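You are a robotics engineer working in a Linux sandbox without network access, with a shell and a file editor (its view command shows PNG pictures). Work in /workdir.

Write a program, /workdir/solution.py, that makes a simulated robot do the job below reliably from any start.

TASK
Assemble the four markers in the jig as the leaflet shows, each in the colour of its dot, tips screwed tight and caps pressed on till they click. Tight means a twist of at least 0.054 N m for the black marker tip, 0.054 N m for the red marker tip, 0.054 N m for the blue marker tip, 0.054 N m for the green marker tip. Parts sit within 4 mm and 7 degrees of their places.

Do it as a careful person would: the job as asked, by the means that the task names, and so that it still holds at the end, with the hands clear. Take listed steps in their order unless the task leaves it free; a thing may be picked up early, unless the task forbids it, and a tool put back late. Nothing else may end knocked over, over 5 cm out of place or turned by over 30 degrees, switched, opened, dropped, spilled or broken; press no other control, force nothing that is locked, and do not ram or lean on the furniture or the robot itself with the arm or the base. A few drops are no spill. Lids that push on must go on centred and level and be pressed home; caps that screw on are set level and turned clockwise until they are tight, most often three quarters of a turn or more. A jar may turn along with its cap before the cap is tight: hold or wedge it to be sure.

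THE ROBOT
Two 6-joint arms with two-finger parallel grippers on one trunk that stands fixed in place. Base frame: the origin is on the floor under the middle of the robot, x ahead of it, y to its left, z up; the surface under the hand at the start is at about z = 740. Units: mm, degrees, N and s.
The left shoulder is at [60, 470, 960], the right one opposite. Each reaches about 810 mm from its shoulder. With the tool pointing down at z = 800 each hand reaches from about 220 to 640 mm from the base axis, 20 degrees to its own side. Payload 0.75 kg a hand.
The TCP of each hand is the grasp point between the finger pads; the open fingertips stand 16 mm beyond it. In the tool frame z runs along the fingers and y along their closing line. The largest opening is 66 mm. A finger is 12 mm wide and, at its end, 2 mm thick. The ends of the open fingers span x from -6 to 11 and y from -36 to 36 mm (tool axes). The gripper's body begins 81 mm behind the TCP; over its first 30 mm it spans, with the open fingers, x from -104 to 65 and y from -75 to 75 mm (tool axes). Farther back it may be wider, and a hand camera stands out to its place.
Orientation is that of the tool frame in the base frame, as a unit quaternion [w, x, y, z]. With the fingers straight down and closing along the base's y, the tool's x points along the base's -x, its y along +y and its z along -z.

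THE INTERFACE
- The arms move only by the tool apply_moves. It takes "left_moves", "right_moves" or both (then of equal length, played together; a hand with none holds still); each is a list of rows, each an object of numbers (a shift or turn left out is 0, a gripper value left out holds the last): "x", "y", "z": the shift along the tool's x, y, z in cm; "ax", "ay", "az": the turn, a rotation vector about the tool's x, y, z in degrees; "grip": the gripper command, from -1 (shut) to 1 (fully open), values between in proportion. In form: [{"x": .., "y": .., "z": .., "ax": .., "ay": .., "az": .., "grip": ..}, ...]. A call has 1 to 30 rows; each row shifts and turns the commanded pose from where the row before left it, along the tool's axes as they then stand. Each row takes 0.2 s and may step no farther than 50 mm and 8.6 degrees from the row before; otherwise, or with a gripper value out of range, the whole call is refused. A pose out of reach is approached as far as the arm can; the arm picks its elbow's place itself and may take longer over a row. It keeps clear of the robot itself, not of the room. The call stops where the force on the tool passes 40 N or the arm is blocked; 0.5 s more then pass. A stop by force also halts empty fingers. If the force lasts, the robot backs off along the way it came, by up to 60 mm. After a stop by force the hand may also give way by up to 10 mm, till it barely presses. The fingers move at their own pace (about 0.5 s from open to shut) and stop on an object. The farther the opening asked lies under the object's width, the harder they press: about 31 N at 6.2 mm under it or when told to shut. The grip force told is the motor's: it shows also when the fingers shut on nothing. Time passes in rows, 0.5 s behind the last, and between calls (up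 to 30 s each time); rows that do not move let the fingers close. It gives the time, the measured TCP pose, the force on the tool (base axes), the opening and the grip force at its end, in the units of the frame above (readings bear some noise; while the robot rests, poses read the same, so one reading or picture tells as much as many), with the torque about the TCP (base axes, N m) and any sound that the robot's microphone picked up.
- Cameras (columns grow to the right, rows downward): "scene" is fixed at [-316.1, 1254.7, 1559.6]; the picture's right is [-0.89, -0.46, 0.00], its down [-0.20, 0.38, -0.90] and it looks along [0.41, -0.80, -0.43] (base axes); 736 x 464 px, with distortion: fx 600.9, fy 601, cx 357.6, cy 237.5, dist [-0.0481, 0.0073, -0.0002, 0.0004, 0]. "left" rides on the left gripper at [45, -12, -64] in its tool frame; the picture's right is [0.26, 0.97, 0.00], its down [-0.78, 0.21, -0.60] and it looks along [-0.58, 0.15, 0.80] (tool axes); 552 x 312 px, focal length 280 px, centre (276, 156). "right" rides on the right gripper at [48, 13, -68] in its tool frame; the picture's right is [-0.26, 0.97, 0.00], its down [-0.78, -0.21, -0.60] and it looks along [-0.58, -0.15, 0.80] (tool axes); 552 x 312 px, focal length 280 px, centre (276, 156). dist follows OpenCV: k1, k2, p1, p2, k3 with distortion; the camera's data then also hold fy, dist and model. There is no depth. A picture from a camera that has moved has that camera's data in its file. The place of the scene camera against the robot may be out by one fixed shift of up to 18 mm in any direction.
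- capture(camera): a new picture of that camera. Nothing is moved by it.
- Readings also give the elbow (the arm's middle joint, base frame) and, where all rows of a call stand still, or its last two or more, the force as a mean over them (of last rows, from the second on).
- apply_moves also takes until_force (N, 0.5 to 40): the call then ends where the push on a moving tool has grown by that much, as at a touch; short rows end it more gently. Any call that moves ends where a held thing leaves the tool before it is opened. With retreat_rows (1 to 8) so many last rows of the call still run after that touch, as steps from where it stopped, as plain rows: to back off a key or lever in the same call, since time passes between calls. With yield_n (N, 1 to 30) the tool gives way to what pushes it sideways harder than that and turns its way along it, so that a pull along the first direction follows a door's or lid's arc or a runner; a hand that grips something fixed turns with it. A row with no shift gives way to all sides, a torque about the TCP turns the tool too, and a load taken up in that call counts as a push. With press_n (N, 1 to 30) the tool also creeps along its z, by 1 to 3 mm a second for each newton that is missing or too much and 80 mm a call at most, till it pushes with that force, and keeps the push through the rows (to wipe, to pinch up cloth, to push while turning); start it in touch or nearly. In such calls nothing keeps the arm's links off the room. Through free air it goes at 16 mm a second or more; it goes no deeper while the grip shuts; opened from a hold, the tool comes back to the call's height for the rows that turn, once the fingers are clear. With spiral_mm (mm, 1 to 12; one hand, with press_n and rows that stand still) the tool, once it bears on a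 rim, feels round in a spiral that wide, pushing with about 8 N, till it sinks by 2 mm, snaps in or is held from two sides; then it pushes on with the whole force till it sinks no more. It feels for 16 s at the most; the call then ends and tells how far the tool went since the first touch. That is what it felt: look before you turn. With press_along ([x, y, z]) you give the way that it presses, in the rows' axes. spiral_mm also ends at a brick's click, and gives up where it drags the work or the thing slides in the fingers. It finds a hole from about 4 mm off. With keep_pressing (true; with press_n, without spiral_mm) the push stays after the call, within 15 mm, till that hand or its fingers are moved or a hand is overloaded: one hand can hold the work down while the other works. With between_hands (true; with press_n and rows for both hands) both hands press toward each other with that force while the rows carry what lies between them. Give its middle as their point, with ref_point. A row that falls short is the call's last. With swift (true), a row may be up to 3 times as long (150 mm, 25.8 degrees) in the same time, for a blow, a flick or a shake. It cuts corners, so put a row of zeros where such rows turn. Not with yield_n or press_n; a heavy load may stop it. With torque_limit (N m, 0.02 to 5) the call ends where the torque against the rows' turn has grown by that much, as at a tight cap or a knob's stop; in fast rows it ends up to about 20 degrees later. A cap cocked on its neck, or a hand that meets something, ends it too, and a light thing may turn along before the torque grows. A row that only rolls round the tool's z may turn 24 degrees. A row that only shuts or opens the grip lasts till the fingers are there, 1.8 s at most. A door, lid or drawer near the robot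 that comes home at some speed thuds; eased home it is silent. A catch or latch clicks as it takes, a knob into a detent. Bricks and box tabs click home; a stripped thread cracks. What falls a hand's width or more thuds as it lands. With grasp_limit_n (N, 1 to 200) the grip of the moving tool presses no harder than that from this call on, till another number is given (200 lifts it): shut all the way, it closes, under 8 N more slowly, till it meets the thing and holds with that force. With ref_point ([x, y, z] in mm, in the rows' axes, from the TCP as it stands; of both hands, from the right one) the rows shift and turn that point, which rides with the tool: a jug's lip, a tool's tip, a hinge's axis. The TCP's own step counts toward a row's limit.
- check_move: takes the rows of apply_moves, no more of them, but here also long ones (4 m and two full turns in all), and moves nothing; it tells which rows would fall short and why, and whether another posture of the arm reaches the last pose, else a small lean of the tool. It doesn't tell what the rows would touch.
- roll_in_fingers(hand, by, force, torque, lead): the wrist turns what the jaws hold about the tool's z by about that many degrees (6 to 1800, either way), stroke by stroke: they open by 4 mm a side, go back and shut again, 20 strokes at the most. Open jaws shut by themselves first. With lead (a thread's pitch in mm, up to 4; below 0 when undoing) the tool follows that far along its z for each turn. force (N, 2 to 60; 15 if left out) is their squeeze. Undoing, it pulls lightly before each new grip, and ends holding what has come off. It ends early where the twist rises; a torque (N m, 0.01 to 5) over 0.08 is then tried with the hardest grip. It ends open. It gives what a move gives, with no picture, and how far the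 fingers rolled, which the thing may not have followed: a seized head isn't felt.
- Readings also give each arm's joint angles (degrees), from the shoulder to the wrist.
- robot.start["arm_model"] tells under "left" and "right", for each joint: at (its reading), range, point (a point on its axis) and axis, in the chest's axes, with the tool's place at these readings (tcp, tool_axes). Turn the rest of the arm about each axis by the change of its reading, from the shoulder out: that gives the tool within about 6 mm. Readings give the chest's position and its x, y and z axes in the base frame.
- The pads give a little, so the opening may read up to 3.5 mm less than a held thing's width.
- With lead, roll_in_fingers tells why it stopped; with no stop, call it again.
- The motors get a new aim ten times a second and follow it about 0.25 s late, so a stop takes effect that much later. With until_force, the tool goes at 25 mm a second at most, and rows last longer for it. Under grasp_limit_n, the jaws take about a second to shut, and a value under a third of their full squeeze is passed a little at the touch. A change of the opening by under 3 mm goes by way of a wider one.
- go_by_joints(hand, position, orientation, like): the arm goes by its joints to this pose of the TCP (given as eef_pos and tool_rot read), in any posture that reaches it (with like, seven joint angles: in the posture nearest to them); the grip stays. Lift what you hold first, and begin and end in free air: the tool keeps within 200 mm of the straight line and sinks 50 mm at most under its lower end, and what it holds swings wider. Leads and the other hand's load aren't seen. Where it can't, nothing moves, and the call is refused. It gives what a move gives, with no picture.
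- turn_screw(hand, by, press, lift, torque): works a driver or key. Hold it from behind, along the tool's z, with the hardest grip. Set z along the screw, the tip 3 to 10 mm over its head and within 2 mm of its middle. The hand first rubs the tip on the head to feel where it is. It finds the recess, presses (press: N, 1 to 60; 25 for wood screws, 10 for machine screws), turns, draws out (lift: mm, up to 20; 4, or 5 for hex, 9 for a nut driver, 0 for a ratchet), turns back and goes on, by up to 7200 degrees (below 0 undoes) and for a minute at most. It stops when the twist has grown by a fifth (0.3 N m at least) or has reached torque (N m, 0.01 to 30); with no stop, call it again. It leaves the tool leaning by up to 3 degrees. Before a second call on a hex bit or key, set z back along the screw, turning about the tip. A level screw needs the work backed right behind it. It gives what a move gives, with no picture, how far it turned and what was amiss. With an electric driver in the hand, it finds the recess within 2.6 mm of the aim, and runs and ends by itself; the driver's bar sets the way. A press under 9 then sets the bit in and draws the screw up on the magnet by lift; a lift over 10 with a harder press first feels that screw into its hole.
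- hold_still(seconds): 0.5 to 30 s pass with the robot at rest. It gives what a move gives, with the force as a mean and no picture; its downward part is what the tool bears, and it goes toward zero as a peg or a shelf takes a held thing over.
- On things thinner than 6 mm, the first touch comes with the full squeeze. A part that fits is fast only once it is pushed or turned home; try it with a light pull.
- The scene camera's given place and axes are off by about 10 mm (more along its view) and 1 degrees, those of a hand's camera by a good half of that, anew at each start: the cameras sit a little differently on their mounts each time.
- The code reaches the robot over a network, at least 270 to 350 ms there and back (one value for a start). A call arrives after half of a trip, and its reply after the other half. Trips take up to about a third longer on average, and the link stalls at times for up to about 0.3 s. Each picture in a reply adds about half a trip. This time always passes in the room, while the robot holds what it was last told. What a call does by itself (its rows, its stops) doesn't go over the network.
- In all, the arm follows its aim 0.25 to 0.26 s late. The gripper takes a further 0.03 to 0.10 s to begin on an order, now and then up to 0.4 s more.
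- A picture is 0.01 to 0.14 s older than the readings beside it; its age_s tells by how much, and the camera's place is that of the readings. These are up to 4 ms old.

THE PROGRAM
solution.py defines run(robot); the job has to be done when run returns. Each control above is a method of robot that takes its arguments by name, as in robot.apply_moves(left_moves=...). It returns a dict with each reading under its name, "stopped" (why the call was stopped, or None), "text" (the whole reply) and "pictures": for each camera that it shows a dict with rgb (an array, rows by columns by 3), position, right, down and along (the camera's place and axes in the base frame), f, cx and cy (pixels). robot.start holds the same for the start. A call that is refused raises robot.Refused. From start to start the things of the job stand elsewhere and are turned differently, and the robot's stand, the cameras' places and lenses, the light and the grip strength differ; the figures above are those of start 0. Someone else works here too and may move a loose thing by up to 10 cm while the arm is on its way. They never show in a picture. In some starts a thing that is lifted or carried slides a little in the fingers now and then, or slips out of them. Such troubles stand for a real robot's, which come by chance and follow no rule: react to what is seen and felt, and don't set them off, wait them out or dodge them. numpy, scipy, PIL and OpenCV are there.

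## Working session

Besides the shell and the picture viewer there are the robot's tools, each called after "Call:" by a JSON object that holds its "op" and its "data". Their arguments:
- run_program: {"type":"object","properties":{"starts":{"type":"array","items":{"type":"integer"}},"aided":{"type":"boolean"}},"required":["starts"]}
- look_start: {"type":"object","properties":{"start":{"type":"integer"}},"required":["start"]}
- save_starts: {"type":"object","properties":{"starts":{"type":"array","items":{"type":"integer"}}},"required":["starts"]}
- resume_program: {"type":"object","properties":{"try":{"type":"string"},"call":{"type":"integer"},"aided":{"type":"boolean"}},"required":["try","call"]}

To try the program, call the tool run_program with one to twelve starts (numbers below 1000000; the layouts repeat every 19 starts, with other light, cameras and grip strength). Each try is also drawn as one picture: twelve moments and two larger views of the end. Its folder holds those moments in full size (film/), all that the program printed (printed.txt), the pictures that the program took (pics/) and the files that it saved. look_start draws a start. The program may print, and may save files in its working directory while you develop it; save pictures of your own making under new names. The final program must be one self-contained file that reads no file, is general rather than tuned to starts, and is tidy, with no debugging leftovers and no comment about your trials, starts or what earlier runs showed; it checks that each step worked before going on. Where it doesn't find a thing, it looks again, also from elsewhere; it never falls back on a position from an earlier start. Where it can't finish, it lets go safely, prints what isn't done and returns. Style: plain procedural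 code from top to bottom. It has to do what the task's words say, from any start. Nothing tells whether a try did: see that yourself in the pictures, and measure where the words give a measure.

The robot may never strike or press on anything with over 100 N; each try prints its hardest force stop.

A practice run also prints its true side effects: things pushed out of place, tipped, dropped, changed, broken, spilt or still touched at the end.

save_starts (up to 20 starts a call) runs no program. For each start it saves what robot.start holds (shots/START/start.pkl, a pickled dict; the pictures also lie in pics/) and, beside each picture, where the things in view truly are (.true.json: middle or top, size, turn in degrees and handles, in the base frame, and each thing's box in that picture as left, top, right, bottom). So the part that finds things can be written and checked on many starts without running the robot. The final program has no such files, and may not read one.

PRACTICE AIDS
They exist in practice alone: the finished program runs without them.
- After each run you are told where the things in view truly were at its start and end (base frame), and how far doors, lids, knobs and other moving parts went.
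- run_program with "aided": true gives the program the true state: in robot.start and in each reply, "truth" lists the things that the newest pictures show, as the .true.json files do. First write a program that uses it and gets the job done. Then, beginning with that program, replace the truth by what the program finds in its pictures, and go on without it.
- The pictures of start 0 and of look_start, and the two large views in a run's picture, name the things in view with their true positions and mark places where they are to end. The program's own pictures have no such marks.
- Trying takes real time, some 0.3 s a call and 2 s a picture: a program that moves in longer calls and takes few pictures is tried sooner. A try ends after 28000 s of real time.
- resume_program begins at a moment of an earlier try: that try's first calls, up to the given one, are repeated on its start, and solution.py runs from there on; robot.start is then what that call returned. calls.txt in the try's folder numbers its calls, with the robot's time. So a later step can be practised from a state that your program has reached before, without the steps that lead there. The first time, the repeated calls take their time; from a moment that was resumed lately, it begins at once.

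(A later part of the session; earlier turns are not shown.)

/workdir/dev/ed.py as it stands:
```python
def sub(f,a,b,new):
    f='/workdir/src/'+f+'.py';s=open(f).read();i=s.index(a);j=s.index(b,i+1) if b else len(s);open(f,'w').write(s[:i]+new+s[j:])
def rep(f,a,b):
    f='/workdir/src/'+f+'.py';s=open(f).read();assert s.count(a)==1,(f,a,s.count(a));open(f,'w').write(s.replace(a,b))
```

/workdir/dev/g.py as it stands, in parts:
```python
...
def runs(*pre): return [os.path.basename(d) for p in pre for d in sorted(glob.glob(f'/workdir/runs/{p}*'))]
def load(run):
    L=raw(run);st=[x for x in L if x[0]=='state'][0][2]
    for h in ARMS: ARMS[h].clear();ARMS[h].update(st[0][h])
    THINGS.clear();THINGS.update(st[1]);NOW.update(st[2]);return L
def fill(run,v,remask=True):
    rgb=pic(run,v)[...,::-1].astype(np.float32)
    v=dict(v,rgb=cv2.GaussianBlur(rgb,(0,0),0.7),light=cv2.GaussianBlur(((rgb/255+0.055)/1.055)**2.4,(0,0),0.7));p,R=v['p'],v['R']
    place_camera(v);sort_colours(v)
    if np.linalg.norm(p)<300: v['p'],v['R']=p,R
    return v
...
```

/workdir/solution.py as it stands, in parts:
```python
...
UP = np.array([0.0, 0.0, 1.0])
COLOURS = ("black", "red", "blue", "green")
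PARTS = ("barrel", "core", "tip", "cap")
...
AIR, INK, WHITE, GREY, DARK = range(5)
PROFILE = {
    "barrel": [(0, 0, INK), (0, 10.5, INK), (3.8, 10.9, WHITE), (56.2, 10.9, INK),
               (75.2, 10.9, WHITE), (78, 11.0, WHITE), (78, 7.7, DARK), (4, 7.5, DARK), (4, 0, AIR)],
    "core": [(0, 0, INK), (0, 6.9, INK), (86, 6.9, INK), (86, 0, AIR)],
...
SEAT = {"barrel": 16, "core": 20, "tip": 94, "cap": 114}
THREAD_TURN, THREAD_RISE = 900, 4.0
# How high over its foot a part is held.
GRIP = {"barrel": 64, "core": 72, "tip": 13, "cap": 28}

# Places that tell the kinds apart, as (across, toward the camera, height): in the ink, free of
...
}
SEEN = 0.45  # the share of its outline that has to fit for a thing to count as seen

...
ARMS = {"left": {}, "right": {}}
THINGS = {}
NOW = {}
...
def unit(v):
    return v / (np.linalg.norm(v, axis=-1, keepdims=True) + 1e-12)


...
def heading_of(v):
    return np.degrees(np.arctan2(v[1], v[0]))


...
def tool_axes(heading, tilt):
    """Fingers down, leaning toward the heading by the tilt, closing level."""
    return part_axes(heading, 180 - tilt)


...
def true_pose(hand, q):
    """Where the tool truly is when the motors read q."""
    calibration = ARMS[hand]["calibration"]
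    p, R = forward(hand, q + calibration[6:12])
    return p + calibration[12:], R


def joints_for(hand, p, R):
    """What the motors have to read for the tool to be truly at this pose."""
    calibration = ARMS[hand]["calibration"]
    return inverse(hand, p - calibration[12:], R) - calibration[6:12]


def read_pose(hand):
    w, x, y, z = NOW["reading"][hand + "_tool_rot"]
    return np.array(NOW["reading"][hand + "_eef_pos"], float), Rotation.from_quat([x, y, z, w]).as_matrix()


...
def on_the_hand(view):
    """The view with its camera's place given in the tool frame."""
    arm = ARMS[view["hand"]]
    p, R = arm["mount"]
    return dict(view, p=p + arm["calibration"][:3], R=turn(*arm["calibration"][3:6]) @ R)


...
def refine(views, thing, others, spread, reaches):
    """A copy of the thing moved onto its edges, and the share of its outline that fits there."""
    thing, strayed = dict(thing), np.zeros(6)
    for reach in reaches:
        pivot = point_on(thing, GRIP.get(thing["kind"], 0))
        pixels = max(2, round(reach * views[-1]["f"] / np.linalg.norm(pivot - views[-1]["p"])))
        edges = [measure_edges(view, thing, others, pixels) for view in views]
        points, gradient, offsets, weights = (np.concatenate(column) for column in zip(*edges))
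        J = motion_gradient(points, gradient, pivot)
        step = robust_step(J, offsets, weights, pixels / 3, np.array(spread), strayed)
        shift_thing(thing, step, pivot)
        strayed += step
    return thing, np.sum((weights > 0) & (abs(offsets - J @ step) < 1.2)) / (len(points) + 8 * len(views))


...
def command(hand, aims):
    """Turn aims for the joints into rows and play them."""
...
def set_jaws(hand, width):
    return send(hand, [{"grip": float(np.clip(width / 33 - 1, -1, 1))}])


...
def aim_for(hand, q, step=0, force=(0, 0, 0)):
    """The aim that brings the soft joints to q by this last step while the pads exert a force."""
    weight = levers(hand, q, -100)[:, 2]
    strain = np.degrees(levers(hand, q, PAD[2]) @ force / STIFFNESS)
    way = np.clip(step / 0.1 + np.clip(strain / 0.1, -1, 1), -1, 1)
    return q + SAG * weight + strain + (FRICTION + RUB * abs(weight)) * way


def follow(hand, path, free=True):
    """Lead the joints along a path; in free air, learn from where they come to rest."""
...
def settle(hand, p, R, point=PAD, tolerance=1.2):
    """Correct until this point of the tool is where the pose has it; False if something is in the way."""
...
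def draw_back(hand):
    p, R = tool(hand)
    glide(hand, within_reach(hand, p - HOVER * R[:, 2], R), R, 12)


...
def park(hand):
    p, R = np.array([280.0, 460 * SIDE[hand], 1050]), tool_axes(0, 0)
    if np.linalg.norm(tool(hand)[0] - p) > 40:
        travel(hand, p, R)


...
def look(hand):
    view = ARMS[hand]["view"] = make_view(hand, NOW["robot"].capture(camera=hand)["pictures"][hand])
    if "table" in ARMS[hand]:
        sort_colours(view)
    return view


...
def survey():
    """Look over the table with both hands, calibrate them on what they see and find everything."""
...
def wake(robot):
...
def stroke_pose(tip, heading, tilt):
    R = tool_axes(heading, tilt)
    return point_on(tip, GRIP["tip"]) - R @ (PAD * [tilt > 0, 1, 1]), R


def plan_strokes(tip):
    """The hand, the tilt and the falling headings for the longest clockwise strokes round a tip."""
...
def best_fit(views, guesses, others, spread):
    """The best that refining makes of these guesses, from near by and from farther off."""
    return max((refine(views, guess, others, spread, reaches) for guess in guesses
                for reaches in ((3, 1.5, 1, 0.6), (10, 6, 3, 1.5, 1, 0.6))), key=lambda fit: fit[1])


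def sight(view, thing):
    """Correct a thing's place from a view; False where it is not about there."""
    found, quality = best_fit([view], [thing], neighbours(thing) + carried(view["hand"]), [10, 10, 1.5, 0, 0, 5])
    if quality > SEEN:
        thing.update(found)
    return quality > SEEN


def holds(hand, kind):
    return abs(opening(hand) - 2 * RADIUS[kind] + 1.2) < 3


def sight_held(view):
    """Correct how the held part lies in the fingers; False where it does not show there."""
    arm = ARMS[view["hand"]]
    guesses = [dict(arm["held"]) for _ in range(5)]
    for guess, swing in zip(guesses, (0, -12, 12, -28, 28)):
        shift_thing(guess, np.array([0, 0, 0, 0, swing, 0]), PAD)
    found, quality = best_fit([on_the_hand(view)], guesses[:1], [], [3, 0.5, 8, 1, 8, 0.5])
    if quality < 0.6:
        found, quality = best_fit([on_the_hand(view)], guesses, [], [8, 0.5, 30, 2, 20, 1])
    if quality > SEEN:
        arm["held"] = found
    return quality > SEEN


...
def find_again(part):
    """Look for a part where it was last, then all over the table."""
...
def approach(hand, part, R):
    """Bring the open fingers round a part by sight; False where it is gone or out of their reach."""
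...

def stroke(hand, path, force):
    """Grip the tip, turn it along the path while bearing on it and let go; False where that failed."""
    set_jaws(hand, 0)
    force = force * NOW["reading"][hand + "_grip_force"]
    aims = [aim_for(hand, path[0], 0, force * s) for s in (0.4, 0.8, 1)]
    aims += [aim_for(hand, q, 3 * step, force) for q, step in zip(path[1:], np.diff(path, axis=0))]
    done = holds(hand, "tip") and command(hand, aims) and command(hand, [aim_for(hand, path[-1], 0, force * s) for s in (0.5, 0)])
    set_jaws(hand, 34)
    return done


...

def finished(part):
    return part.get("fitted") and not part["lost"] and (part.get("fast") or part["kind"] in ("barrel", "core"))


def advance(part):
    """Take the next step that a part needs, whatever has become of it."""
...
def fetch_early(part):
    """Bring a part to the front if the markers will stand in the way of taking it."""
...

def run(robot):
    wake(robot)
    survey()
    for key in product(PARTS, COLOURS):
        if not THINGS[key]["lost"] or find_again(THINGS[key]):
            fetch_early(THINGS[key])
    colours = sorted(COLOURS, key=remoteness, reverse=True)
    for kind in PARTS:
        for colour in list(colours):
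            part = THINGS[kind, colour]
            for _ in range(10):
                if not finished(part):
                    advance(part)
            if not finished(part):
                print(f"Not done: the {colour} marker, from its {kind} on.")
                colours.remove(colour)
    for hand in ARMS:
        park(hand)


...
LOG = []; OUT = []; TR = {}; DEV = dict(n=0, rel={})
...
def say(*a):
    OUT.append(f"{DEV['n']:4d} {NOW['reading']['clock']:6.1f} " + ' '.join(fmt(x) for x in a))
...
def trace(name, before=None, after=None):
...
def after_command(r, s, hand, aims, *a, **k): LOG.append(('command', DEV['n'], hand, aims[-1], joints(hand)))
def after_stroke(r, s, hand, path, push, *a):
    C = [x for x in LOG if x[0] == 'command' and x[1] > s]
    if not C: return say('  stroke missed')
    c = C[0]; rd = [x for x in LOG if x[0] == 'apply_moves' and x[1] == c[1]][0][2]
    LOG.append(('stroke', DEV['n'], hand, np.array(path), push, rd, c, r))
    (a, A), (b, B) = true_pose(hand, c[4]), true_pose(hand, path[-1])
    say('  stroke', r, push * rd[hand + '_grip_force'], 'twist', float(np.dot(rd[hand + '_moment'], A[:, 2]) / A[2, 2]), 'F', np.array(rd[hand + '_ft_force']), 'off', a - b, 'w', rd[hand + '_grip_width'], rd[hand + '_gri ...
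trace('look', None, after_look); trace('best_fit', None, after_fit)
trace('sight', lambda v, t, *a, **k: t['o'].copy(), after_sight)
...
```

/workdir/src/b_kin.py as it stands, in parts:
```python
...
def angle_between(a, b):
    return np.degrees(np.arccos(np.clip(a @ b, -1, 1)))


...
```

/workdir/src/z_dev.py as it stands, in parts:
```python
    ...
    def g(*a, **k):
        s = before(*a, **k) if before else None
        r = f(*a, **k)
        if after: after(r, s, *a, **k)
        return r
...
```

```bash
cd /workdir && python3 - <<'E'
exec(open('dev/ed.py').read())
rep('a_head','(0, 10.5, INK), (3.8','(0, 10.6, INK), (3.8')
rep('a_head','(75.2, 10.9, WHITE), (78, 11.0, WHITE), (78, 7.7, DARK), (4, 7.5, DARK)','(75, 10.9, WHITE), (78, 11, WHITE), (78, 8.5, DARK), (4, 8.5, DARK)')
rep('c_vis','/ (len(points) + 8 * len(views))','/ max(len(points), 20 * len(views))')
rep('a_head','SEEN = 0.45 ','SEEN = 0.5 ')
sub('g_track','    found, quality = best_fit([on_the_hand(view)], guesses[:1]','    if quality > SEEN:\n        arm','''    found, quality = best_fit([on_the_hand(view)], guesses[:1], [], [3, 0.5, 8, 1, 8, 0.5])
    if quality < 0.75:
        slid, better = best_fit([on_the_hand(view)], guesses, [], [8, 0.5, 30, 2, 20, 1])
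        if better > quality + 0.08:
            found, quality = slid, better
''')
sub('h_do','def stroke(','def finished(','''def circle(hand, tip, tilt, first, last):
    """The joints' path on which the fingers go round a tip from one heading to another."""
    headings = np.linspace(first, last, max(3, int(abs(last - first) / (8 if tilt else 20))) + 2)
    return [joints_for(hand, *stroke_pose(tip, heading, tilt)) for heading in headings]


def twist(hand):
    """The torque (N m) against turning about the upright, as the last joint feels it."""
    axis = read_pose(hand)[1][:, 2]
    return NOW["reading"][hand + "_moment"] @ axis / axis[2]


def stroke(hand, path, wedge):
    """Grip the tip, turn it along the path while bearing on it and let go; the twist that this
    took, or None where the fingers lost it."""
    set_jaws(hand, 0)
    force, felt = wedge - 0.3 * NOW["reading"][hand + "_grip_force"] * UP, None
    if holds(hand, "tip") and command(hand, [aim_for(hand, path[0], 0, force * s) for s in (0.4, 0.8, 1)]):
        before = twist(hand)
        if command(hand, [aim_for(hand, q, 3 * step, force) for q, step in zip(path[1:], np.diff(path, axis=0))]):
            felt = twist(hand) - before
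            command(hand, [aim_for(hand, path[-1], 0, force * s) for s in (0.5, 0)])
    set_jaws(hand, 34)
    return felt


def screw(tip):
    """Run a tip down its thread in long strokes and tighten it in short ones. For those, a push
    to the side wedges the barrel, so that it turns along only under more twist than is asked."""
    hand, tilt, headings = plan_strokes(tip)
    if not hand or not approach(hand, tip, tool_axes(headings[0], tilt)):
        return
    outward, heading = tip["o"] - ARMS[hand]["shoulder"], headings[0]
    while not tip["fast"] and not tip["lost"]:
        to_go = THREAD_TURN + 30 - tip["turned"]
        sweep = min(max(to_go, 40), headings[0] - headings[-1])
        first = np.clip(heading_of(outward) + sweep / 2, headings[-1] + sweep, headings[0])
        if not (follow(hand, circle(hand, tip, tilt, heading, first)) and settle(hand, *stroke_pose(tip, first, tilt))):
            break
        heading = first - sweep
        felt = stroke(hand, circle(hand, tip, tilt, first, heading), WEDGE * (to_go < 1) * unit(np.cross(UP, outward)))
        if felt is None:
            break
        tip["o"] = tip["o"] - UP * THREAD_RISE * np.clip(THREAD_TURN - tip["turned"], 0, sweep) / THREAD_TURN
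        tip["turned"] += sweep
        tip["lost"] = not sight(look(hand), tip)
        tip["fast"] = to_go < -30 and felt > 1.5 * TIGHT or to_go < -240
    draw_back(hand)


''')
rep('a_head','THREAD_TURN, THREAD_RISE = 900, 4.0\n','THREAD_TURN, THREAD_RISE = 900, 4.0\nTIGHT = 0.054  # N m\nWEDGE = 1.5  # N\n')
sub('h_do','def run(robot):',None,'''def assemble():
    colours = sorted(COLOURS, key=remoteness, reverse=True)
    for kind in PARTS:
        for colour in list(colours):
            part = THINGS[kind, colour]
            for _ in range(10):
                if not finished(part):
                    advance(part)
            if not finished(part):
                print(f"Not done: the {colour} marker, from its {kind} on.")
                colours.remove(colour)
    for hand in ARMS:
        park(hand)


def run(robot):
    wake(robot)
    survey()
    for key in product(PARTS, COLOURS):
        if not THINGS[key]["lost"] or find_again(THINGS[key]):
            fetch_early(THINGS[key])
    assemble()
''')
sub('z_dev','def after_stroke(','trace(\'look\'','''def after_stroke(r, s, hand, path, push, *a):
    C = [x for x in LOG if x[0] == 'command' and x[1] > s]
    if len(C) < 2: return say('  stroke missed')
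    c = C[1]; rd = [x for x in LOG if x[0] == 'apply_moves' and x[1] == c[1]][0][2]
    LOG.append(('stroke', DEV['n'], hand, np.array(path), push, rd, c, r))
    (a, A), (b, B) = true_pose(hand, c[4]), true_pose(hand, path[-1])
    say('  stroke', r is not None, 'wedge', float(np.linalg.norm(push)), 'felt', r and float(r), 'twist', float(np.dot(rd[hand + '_moment'], A[:, 2]) / A[2, 2]), 'F', np.array(rd[hand + '_ft_force']), 'off', a - b, 'w', rd[hand + '_grip_width'], rd[hand + '_grip_force'])
''')
E
cat dev/build.sh
cat > dev/res.py <<'E'
# python3 dev/res.py RUN CALL [file with def go()] : builds solution.py that resumes from the state logged at that call
import sys,pickle,base64,zlib,os
run,n=sys.argv[1],int(sys.argv[2])
L=pickle.load(open(f'/workdir/runs/{run}/log.pkl','rb'));S=[x for x in L if x[0]=='state' and x[1]<=n][-1]
extra=open(sys.argv[3]).read() if len(sys.argv)>3 else 'def go(): assemble()\n'
open('/tmp/res_extra.py','w').write(f'''
{extra}
def run(robot):
    import base64, zlib, pickle
    arms, things, now = pickle.loads(zlib.decompress(base64.b64decode({base64.b64encode(zlib.compress(pickle.dumps(S[2])))!r})))
    for h in ARMS: ARMS[h].update(arms[h])
    THINGS.update(things); NOW.update(now, robot=robot, reading=robot.start)
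    go()
''')
os.system('cd /workdir && sh dev/build.sh /tmp/res_extra.py');print('resume',run,'call',S[1])
E
cat > dev/e2.py <<'E'
def go():
    global WEDGE
    tip = [t for t in THINGS.values() if t['kind'] == 'tip' and t['fitted'] and not t['fast']][0]
    real = stroke; W = iter([0, 0, .5, .5, 1, 1, 1.5, 1.5, 2, 2, 2.5, 2.5, -1, -1, -1.5, -1.5, -2, -2] )
    def fake(hand, path, wedge):
        if np.any(wedge):
            w = next(W, None)
            if w is None: return None
            real(hand, path, unit(wedge) * w); tip['turned'] = 930; return 0
        return real(hand, path, wedge)
    globals()['stroke'] = fake
    screw(tip)
E
python3 dev/res.py 021_start23 345 dev/e2.py; ls runs/021_start23 | head; head -3 runs/021_start23/calls.txt; sed -n 344,348p runs/021_start23/calls.txt | cut -c1-150
```

```text
# build.sh [final] : concatenates the sources into solution.py
cd /workdir
if [ "$1" = final ]; then cat src/[a-x]_*.py > solution.py; else cat src/[a-x]_*.py $1 src/z_dev.py > solution.py; fi
python3 -m py_compile solution.py && wc -l solution.py
1492 solution.py
resume 021_start23 call 345
calls.txt
film
film.png
log.pkl
out.txt
pics
printed.txt
solution.py
1 4.1 s apply_moves
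2 5.1 s apply_moves
3 8.1 s apply_moves
344 684.9 s apply_moves
345 685.1 s capture
346 691.2 s apply_moves
347 692.4 s apply_moves
348 697.8 s apply_moves
```

Call:
{"op": "resume_program", "data": {"try": "021_start23", "call": 345, "aided": true}}

```text
start 23: the program ran to its end; ended at 1025 s after 204 calls; force stops 0; side effects: none; picture: runs/022_start23/film.png
truly, at the start (base frame, mm): marker jig middle [507.0, 83.0, 761.0], turned 111.0 degrees; black band barrel middle [619.0, 359.0, 779.0], turned -19.0 degrees; black ink core middle [506.0, 418.0, 789.0], turned -90.0 degrees; red band barrel middle [593.0, 434.0, 779.0], turned -86.0 degrees; red ink core middle [506.0, 314.0, 789.0], turned -90.0 degrees; blue band barrel middle [345.0, 341.0, 779.0], turned -32.0 degrees; blue ink core middle [506.0, 470.0, 789.0], turned -90.0 degrees; green band barrel middle [651.0, 433.0, 779.0], turned 38.0 degrees; green ink core middle [506.0, 366.0, 789.0], turned -90.0 degrees; black marker tip middle [644.0, -333.0, 766.0], turned 87.0 degrees; black marker cap middle [639.0, -30.0, 760.0], turned -53.0 degrees; red marker tip middle [657.0, -386.0, 766.0], turned -86.0 degrees; red marker cap middle [662.0, -170.0, 760.0], turned -55.0 degrees; blue marker tip middle [358.0, -50.0, 766.0], turned -130.0 degrees; blue marker cap middle [327.0, -222.0, 760.0], turned -177.0 degrees; green marker tip middle [348.0, 64.0, 766.0], turned 64.0 degrees
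truly, at the end (base frame, mm): marker jig middle [507.0, 83.0, 761.0], turned 111.0 degrees; black band barrel middle [547.0, -22.0, 795.0], turned 68.0 degrees; red band barrel middle [521.0, 48.0, 795.0], turned -133.0 degrees; blue band barrel middle [494.0, 119.0, 795.0], turned -47.0 degrees; blue ink core middle [494.0, 119.0, 803.0], turned -136.0 degrees; green band barrel middle [466.0, 189.0, 795.0], turned 8.0 degrees; green ink core middle [466.0, 189.0, 803.0], turned -106.0 degrees; black marker tip middle [547.0, -22.0, 860.0], turned 69.0 degrees; black marker cap middle [305.0, 6.0, 760.0], turned -53.0 degrees; red marker tip middle [521.0, 48.0, 860.0], turned 135.0 degrees; red marker cap middle [662.0, -170.0, 760.0], turned -55.0 degrees; blue marker tip middle [358.0, -50.0, 766.0], turned -130.0 degrees; blue marker cap middle [327.0, -222.0, 760.0], turned -177.0 degrees; green marker tip middle [348.0, 64.0, 766.0], turned 64.0 degrees; green marker cap middle [534.0, -441.0, 760.0], turned 178.0 degrees; marker leaflet middle [819.0, 136.0, 873.0], turned -80.0 degrees
```

```bash
cd /workdir && cat > dev/st.sh <<'E'
grep -E "plan_strokes|  stroke|rel |!!" /workdir/runs/$1/out.txt | awk '/plan_strokes|!!/{print; next} /stroke/{if(s!="")print s; s=$0; next} / rel /{ if (s!="") {sub(/.* rel /,"rel "); print s, $0}; s=""} END{print s}' | sed 's/  */ /g; s/stroke True //' | cut -c1-170
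E
sh dev/st.sh 022_start23; python3 dev/res.py 021_start3 400 dev/e2.py
```

```text
 0 685.1 plan_strokes red-tip -> (left 25 (12.3 -97.7))
 15 716.9 wedge 0 felt -0.226 twist -0.0842 F [-6.8 5.8 11.8] off [-0.4 3.4 -2.8] w 20 33.4 rel 107/110 barrel y-132 z756
 22 730.5 wedge 0 felt -0.19 twist -0.0898 F [-6.9 6.1 13.6] off [-0.8 2.4 -1.9] w 20 33.4 rel 217/220 barrel y-132 z756
 29 744.4 wedge 0 felt -0.0873 twist -0.0264 F [-8.3 6.7 13.5] off [-1.3 0.8 -0.9] w 20 33 rel 326/330 barrel y-134 z756
 36 758.0 wedge 0 felt -0.092 twist -0.0558 F [-7.2 6.5 14.4] off [-1.3 0.4 0.7] w 20 33 rel 433/440 barrel y-136 z756
 43 771.8 wedge 0 felt -0.227 twist -0.0736 F [-7.3 6.2 14.1] off [-0.8 2.1 -1.2] w 20 33.3 rel 544/550 barrel y-136 z756
 50 785.4 wedge 0 felt -0.0812 twist -0.0321 F [-7.3 6.3 14.3] off [-1.1 0.9 -1.3] w 20 32.7 rel 653/660 barrel y-138 z756
 59 802.7 wedge 0 felt -0.063 twist 0.0158 F [-2.0 0.1 14.5] off [-1.2 0.9 -0.1] w 20 32.8 rel 758/770 barrel y-141 z756
 66 816.4 wedge 0 felt -0.0709 twist -0.00384 F [-8.2 5.8 14.8] off [-0.9 0.7 -0.2] w 20 33.4 rel 868/880 barrel y-142 z756
 73 827.9 wedge 0 felt 0.0414 twist 0.0534 F [-6.8 4.9 14.3] off [-2.0 0.5 -0.3] w 20 32.7 rel 899/930 barrel y-161 z756
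 80 838.3 wedge 0 felt 0.0797 twist 0.0491 F [-4.4 3.8 14.1] off [-1.8 2.1 -0.9] w 20 33.2 rel 899/970 barrel y161 z756
 87 849.0 wedge 0 felt -0.111 twist -0.0633 F [-5.5 4.4 13.6] off [-2.0 2.1 -0.8] w 20 32.6 rel 900/970 barrel y123 z756
 95 860.9 wedge 0.5 felt -0.0755 twist 0.0611 F [-6.7 3.1 14.0] off [-0.4 3.1 -0.4] w 20 32.9 rel 900/970 barrel y83 z756
 102 871.1 wedge 0.5 felt -0.0948 twist 0.0755 F [-3.6 1.2 14.7] off [-0.0 3.7 -0.2] w 20 33.1 rel 900/970 barrel y44 z756
 109 881.4 wedge 1 felt -0.0629 twist 0.0676 F [-6.5 3.1 13.8] off [0.6 3.7 -0.2] w 20 32.4 rel 900/970 barrel y5 z756
 116 892.2 wedge 1 felt -0.0272 twist 0.0537 F [-3.7 0.1 14.1] off [0.6 4.2 -1.3] w 20 33 rel 900/970 barrel y-35 z756
 123 902.6 wedge 1.5 felt 0.0848 twist 0.158 F [-9.3 3.0 13.9] off [1.0 5.1 -0.4] w 20 33.1 rel 900/970 barrel y-74 z756
 130 912.9 wedge 1.5 felt 0.0839 twist 0.141 F [-7.6 1.4 13.0] off [0.3 4.7 -1.5] w 20 32.7 rel 900/970 barrel y-111 z756
 137 923.7 wedge 2 felt 0.00195 twist 0.12 F [-4.8 -3.1 15.2] off [1.4 5.1 -0.9] w 20.2 33.2 rel 900/970 barrel y-150 z756
 144 934.1 wedge 2 felt -0.0243 twist 0.0978 F [-8.6 1.7 13.7] off [1.7 5.7 -0.5] w 20 33.2 rel 900/970 barrel y169 z756
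 151 944.4 wedge 2.5 felt 0.108 twist 0.22 F [-9.8 -0.9 13.7] off [2.3 6.2 -0.1] w 20 32.7 rel 900/970 barrel y136 z756
 158 954.8 wedge 2.5 felt 0.0887 twist 0.233 F [-3.5 -4.5 13.4] off [1.5 6.2 -1.8] w 20 33.1 rel 900/970 barrel y104 z756
 165 965.1 wedge 1 felt -0.108 twist -0.053 F [-3.5 5.8 13.6] off [-3.6 1.1 -0.9] w 20 33.3 rel 899/970 barrel y66 z756
 172 975.4 wedge 1 felt -0.0374 twist -0.0599 F [-3.9 5.5 12.3] off [-4.4 1.0 -1.5] w 20.2 33.3 rel 900/970 barrel y25 z756
 179 985.5 wedge 1.5 felt -0.0255 twist -0.0247 F [-3.9 8.2 14.5] off [-4.8 -0.7 -0.1] w 20 32.7 rel 900/970 barrel y-15 z756
 187 997.5 wedge 1.5 felt -0.0996 twist -0.0675 F [-3.6 6.7 14.1] off [-4.4 -0.9 -0.5] w 20 33.1 rel 900/970 barrel y-52 z756
 194 1008.0 wedge 2 felt -0.195 twist -0.125 F [-2.7 8.3 13.3] off [-5.0 -1.6 -1.4] w 20.5 33.2 rel 900/970 barrel y-91 z756
 201 1018.5 wedge 2 felt -0.0262 twist -0.0384 F [-2.3 8.7 13.7] off [-5.5 -2.1 -0.2] w 20 33.2 rel 900/970 barrel y-133 z756

1492 solution.py
resume 021_start3 call 400
```

Call:
{"op": "resume_program", "data": {"try": "021_start3", "call": 400, "aided": true}}

```text
start 3: the program ran to its end; ended at 1086 s after 163 calls; force stops 0; side effects: none; picture: runs/023_start3/film.png
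truly, at the start (base frame, mm): marker jig middle [450.0, 10.0, 761.0], turned -90.0 degrees; black band barrel middle [591.0, 342.0, 779.0], turned 47.0 degrees; black ink core middle [433.0, 349.0, 789.0], turned -94.0 degrees; red band barrel middle [476.0, 374.0, 779.0], turned -110.0 degrees; red ink core middle [427.0, 245.0, 789.0], turned -94.0 degrees; blue band barrel middle [348.0, 178.0, 779.0], turned 29.0 degrees; blue ink core middle [436.0, 401.0, 789.0], turned -94.0 degrees; green band barrel middle [581.0, 281.0, 779.0], turned -43.0 degrees; green ink core middle [430.0, 297.0, 789.0], turned -94.0 degrees; black marker tip middle [551.0, -379.0, 766.0], turned 30.0 degrees; black marker cap middle [536.0, 37.0, 760.0], turned 141.0 degrees; red marker tip middle [283.0, -275.0, 766.0], turned 48.0 degrees; red marker cap middle [509.0, -425.0, 760.0], turned -19.0 degrees; blue marker tip middle [300.0, -326.0, 766.0], turned 117.0 degrees; blue marker cap middle [286.0, -216.0, 760.0], turned -20.0 degrees; green marker tip middle [350.0, -170.0, 766.0], turned 40.0 degrees
truly, at the end (base frame, mm): marker jig middle [450.0, 10.0, 761.0], turned -90.0 degrees; black band barrel middle [450.0, 123.0, 795.0], turned 17.0 degrees; black ink core middle [451.0, 122.0, 803.0], turned -127.0 degrees; red band barrel middle [450.0, 47.0, 795.0], turned 60.0 degrees; red ink core middle [450.0, 47.0, 803.0], turned 96.0 degrees; blue band barrel middle [450.0, -28.0, 795.0], turned 85.0 degrees; blue ink core middle [451.0, -28.0, 803.0], turned -67.0 degrees; green band barrel middle [450.0, -102.0, 795.0], turned -44.0 degrees; green ink core middle [450.0, -101.0, 803.0], turned -97.0 degrees; black marker tip middle [551.0, -379.0, 766.0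], turned 30.0 degrees; black marker cap middle [262.0, 20.0, 760.0], turned 127.0 degrees; red marker tip middle [450.0, 47.0, 860.0], turned -156.0 degrees; red marker cap middle [509.0, -425.0, 760.0], turned -19.0 degrees; blue marker tip middle [450.0, -28.0, 860.0], turned -38.0 degrees; blue marker cap middle [286.0, -216.0, 760.0], turned -20.0 degrees; green marker tip middle [450.0, -102.0, 860.0], turned -111.0 degrees
```

```bash
cd /workdir && sh dev/st.sh 023_start3
```

```text
 0 829.6 plan_strokes green-tip -> (right 0 (198 -112))
 14 857.2 wedge 0 felt -0.0137 twist 0.0199 F [-1.8 0.1 11.9] off [-0.7 0.1 -0.7] w 20.2 24.5 rel 307/310 barrel y-90 z756
 22 873.7 wedge 0 felt 0.00819 twist 0.02 F [-0.1 0.0 10.2] off [-1.7 -0.0 -3.5] w 20.2 23.8 rel 615/620 barrel y-92 z756
 29 888.9 wedge 0 felt 0.0697 twist 0.12 F [-0.3 1.0 13.1] off [-1.6 0.1 -1.3] w 19.9 24.1 rel 890/930 barrel y-127 z756
 36 900.0 wedge 0 felt 0.0645 twist 0.0889 F [-7.0 -6.2 11.5] off [-1.0 -0.8 -0.5] w 20.2 24 rel 892/970 barrel y-165 z756
 43 910.2 wedge 0 felt 0.102 twist 0.0893 F [-6.9 -6.0 12.9] off [-1.9 -1.0 -0.5] w 19.9 23.9 rel 893/970 barrel y157 z756
 50 920.2 wedge 0.5 felt 0.0635 twist 0.0498 F [2.5 1.5 15.7] off [-2.3 2.1 0.7] w 20.2 23.9 rel 892/970 barrel y119 z756
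 57 930.5 wedge 0.5 felt 0.149 twist 0.0996 F [2.0 0.3 14.1] off [-2.6 1.3 -3.1] w 20.2 24 rel 897/970 barrel y92 z756
 64 940.6 wedge 1 felt 0.117 twist 0.14 F [9.6 4.8 16.7] off [-3.2 1.9 -2.1] w 20.2 23.9 rel 900/970 barrel y56 z756
 71 950.8 wedge 1 felt 0.162 twist 0.119 F [5.8 1.5 15.2] off [-3.1 1.1 -2.2] w 19.9 24.2 rel 900/970 barrel y16 z756
 78 960.9 wedge 1.5 felt 0.119 twist 0.0897 F [0.1 -3.8 13.9] off [-3.7 3.2 -0.8] w 19.9 24.2 rel 900/970 barrel y-15 z756
 85 971.0 wedge 1.5 felt 0.0351 twist 0.0687 F [1.2 -2.4 13.0] off [-3.7 2.2 -1.6] w 20.1 23.6 rel 900/970 barrel y-49 z756
 94 984.5 wedge 2 felt 0.0623 twist 0.11 F [5.4 0.5 14.2] off [-4.1 4.1 -1.4] w 20.4 23.4 rel 900/970 barrel y-87 z756
 101 994.4 wedge 2 felt 0.153 twist 0.158 F [-0.7 -5.7 10.4] off [-4.6 4.2 -0.6] w 20.2 23.8 rel 900/970 barrel y-128 z756
 108 1004.4 wedge 2.5 felt 0.13 twist 0.128 F [-1.0 -9.1 12.2] off [-5.3 4.3 -0.7] w 20.2 23.9 rel 900/970 barrel y-163 z756
 115 1014.6 wedge 2.5 felt 0.161 twist 0.22 F [9.5 1.2 14.9] off [-5.2 3.8 -2.0] w 20.2 23.9 rel 900/970 barrel y170 z756
 123 1026.2 wedge 1 felt 0.0822 twist 0.12 F [-0.5 3.4 12.5] off [0.1 -2.4 -1.9] w 20.1 23.7 rel 900/970 barrel y134 z756
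 130 1036.4 wedge 1 felt 0.0396 twist 0.119 F [0.3 4.3 13.8] off [1.0 -2.1 -1.1] w 20.1 24.2 rel 900/970 barrel y101 z756
 137 1046.4 wedge 1.5 felt 0.0718 twist 0.071 F [-4.5 0.3 13.6] off [1.1 -3.3 -1.3] w 20.4 23.9 rel 900/970 barrel y62 z756
 145 1058.2 wedge 1.5 felt 0.0474 twist 0.102 F [-9.8 -4.2 14.2] off [1.9 -3.2 -0.4] w 20.2 23.5 rel 900/970 barrel y22 z756
 152 1068.3 wedge 2 felt 0.0823 twist 0.111 F [-7.8 -2.2 12.0] off [1.9 -3.8 -1.5] w 20.1 23.5 rel 900/970 barrel y-15 z756
 159 1078.2 wedge 2 felt 0.134 twist 0.161 F [-1.0 6.2 15.3] off [2.7 -3.7 -2.2] w 20.2 23.8 rel 900/970 barrel y-44 z756
```

```bash
cd /workdir && grep -h " rel " runs/022*/out.txt runs/023*/out.txt | awk '{print $4,$6,$9, $(NF-3)}' | tr '\n' ';' | cut -c1-2200; cat > dev/v5.py <<'E'
exec(open('/workdir/dev/g.py').read())
import re
for run in runs(*sys.argv[1].split(',')):
    L=load(run);rel={int(l.split()[0]):int(m[1]) for l in open(f'/workdir/runs/{run}/out.txt') if (m:=re.search(r' rel (-?\d+)/',l))};E={}
    for x in L:
        if x[0]=='fit' and x[3]['kind']=='tip' and x[1] in rel and len(x[2])==1 and x[3].get('turned',0)>0:
            v=fill(run,x[2][-1]);t,q=best_fit([v],[x[3]],x[4],[10,10,5,0,0,5])
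            b=[o for o in x[4] if o['kind']=='barrel' and o['colour']==t['colour']]
            if not b: continue
            bb,qb=best_fit([v],[b[0]],[o for o in x[4] if o is not b[0]]+[t],[10,10,5,0,0,5])
            z=838-4*rel[x[1]]/900;E.setdefault(t['colour'],[]).append((t['o'][2]-z,t['o'][2]-bb['o'][2]-(z-756),qb,angle_between(-v['tool'][1][:,2],UP)))
    for c,e in E.items(): print(run,c,len(e),np.mean(e,0),np.std(e,0)[:2])
E
python3 dev/v5.py 021
```

```text
red-tip q0.95 838.3] 0/0;red-tip q0.96 838.0] 0/0;red-tip q0.94 837.9] 107/110;red-tip q0.93 837.5] 217/220;red-tip q0.93 837.3] 326/330;red-tip q0.94 836.8] 433/440;red-tip q0.87 836.0] 544/550;red-tip q0.96 835.7] 653/660;red-tip q0.88 835.3] 758/770;red-tip q0.93 834.9] 868/880;red-tip q0.99 834.7] 899/930;red-tip q0.96 834.7] 899/970;red-tip q0.95 834.8] 900/970;red-tip q0.98 834.8] 900/970;red-tip q0.98 834.7] 900/970;red-tip q0.98 834.6] 900/970;red-tip q1.00 834.6] 900/970;red-tip q0.99 834.8] 900/970;red-tip q0.95 834.9] 900/970;red-tip q0.96 835.0] 900/970;red-tip q0.99 835.0] 900/970;red-tip q0.97 834.8] 900/970;red-tip q0.94 834.8] 900/970;red-tip q0.98 834.8] 899/970;red-tip q0.97 834.7] 900/970;red-tip q0.93 834.5] 900/970;red-tip q0.98 834.6] 900/970;red-tip q0.98 835.0] 900/970;red-tip q0.99 834.7] 900/970;green-tip q0.97 838.1] 0/0;green-tip q0.89 837.8] 0/0;green-tip q0.82 836.9] 307/310;green-tip q0.80 835.6] 615/620;green-tip q0.86 834.4] 890/930;green-tip q0.84 834.6] 892/970;green-tip q0.89 834.7] 893/970;green-tip q0.89 834.6] 892/970;green-tip q0.93 834.5] 897/970;green-tip q0.89 834.3] 900/970;green-tip q0.91 834.6] 900/970;green-tip q0.85 834.5] 900/970;green-tip q0.86 834.4] 900/970;green-tip q0.84 834.5] 900/970;green-tip q0.88 834.5] 900/970;green-tip q0.90 834.4] 900/970;green-tip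 q0.85 834.7] 900/970;green-tip q0.89 834.7] 900/970;green-tip q0.85 834.5] 900/970;green-tip q0.89 834.5] 900/970;green-tip q0.85 834.4] 900/970;green-tip q0.84 834.3] 900/970;green-tip q0.80 834.5] 900/970;
021_start10 green 27 [ 0.5  -0.2   0.89 49.91] [0.13 0.22]
021_start10 blue 13 [ 0.84 -0.04  0.95 43.87] [0.24 0.43]
021_start10 red 11 [ 1.53 -0.03  0.98 14.62] [0.45 0.85]
021_start10 black 8 [1.68 0.87 0.91 0.47] [0.53 0.81]
021_start23 black 12 [ 0.45  0.77  0.98 43.34] [0.14 0.32]
021_start23 red 12 [ 0.45 -0.46  0.87 25.83] [0.37 0.21]
021_start23 blue 5 [ 0.77 -0.29  0.98  0.18] [0.25 0.31]
021_start23 green 5 [ 0.56 -0.29  0.97  0.27] [0.19 0.16]
021_start28 blue 21 [ 1.46  0.04  0.89 25.79] [0.33 0.54]
021_start28 green 10 [ 0.88  0.62  0.94 14.96] [0.21 0.37]
021_start28 red 6 [ 1.34 -0.46  0.82  0.38] [0.2  0.53]
021_start28 black 4 [ 0.94 -0.76  0.85  0.46] [0.31 0.29]
021_start3 blue 9 [0.46 0.29 0.88 9.22] [0.15 0.23]
021_start3 red 5 [ 0.23 -1.04  0.94  5.17] [0.06 0.6 ]
021_start3 green 5 [ 0.26 -0.33  0.77  0.33] [0.08 0.31]
021_start3 black 5 [ 0.42 -0.54  0.92  0.24] [0.14 0.64]
021_start30 red 15 [-0.09 -0.02  0.91 39.39] [0.2  0.21]
021_start30 black 12 [ 0.24  0.06  0.95 29.25] [0.19 0.33]
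021_start30 blue 12 [ 1.44  0.5   0.96 24.56] [0.25 0.39]
021_start30 green 8 [2.21 0.32 0.95 1.21] [0.37 1.05]
021_start31 red 11 [ 0.53 -0.37  0.9  19.7 ] [0.26 0.27]
021_start31 black 8 [ 0.39 -0.39  0.69  4.  ] [0.23 0.61]
021_start31 blue 5 [0.58 0.33 0.85 0.27] [0.14 0.23]
021_start31 green 13 [0.89 0.11 0.92 0.48] [0.23 0.74]
```

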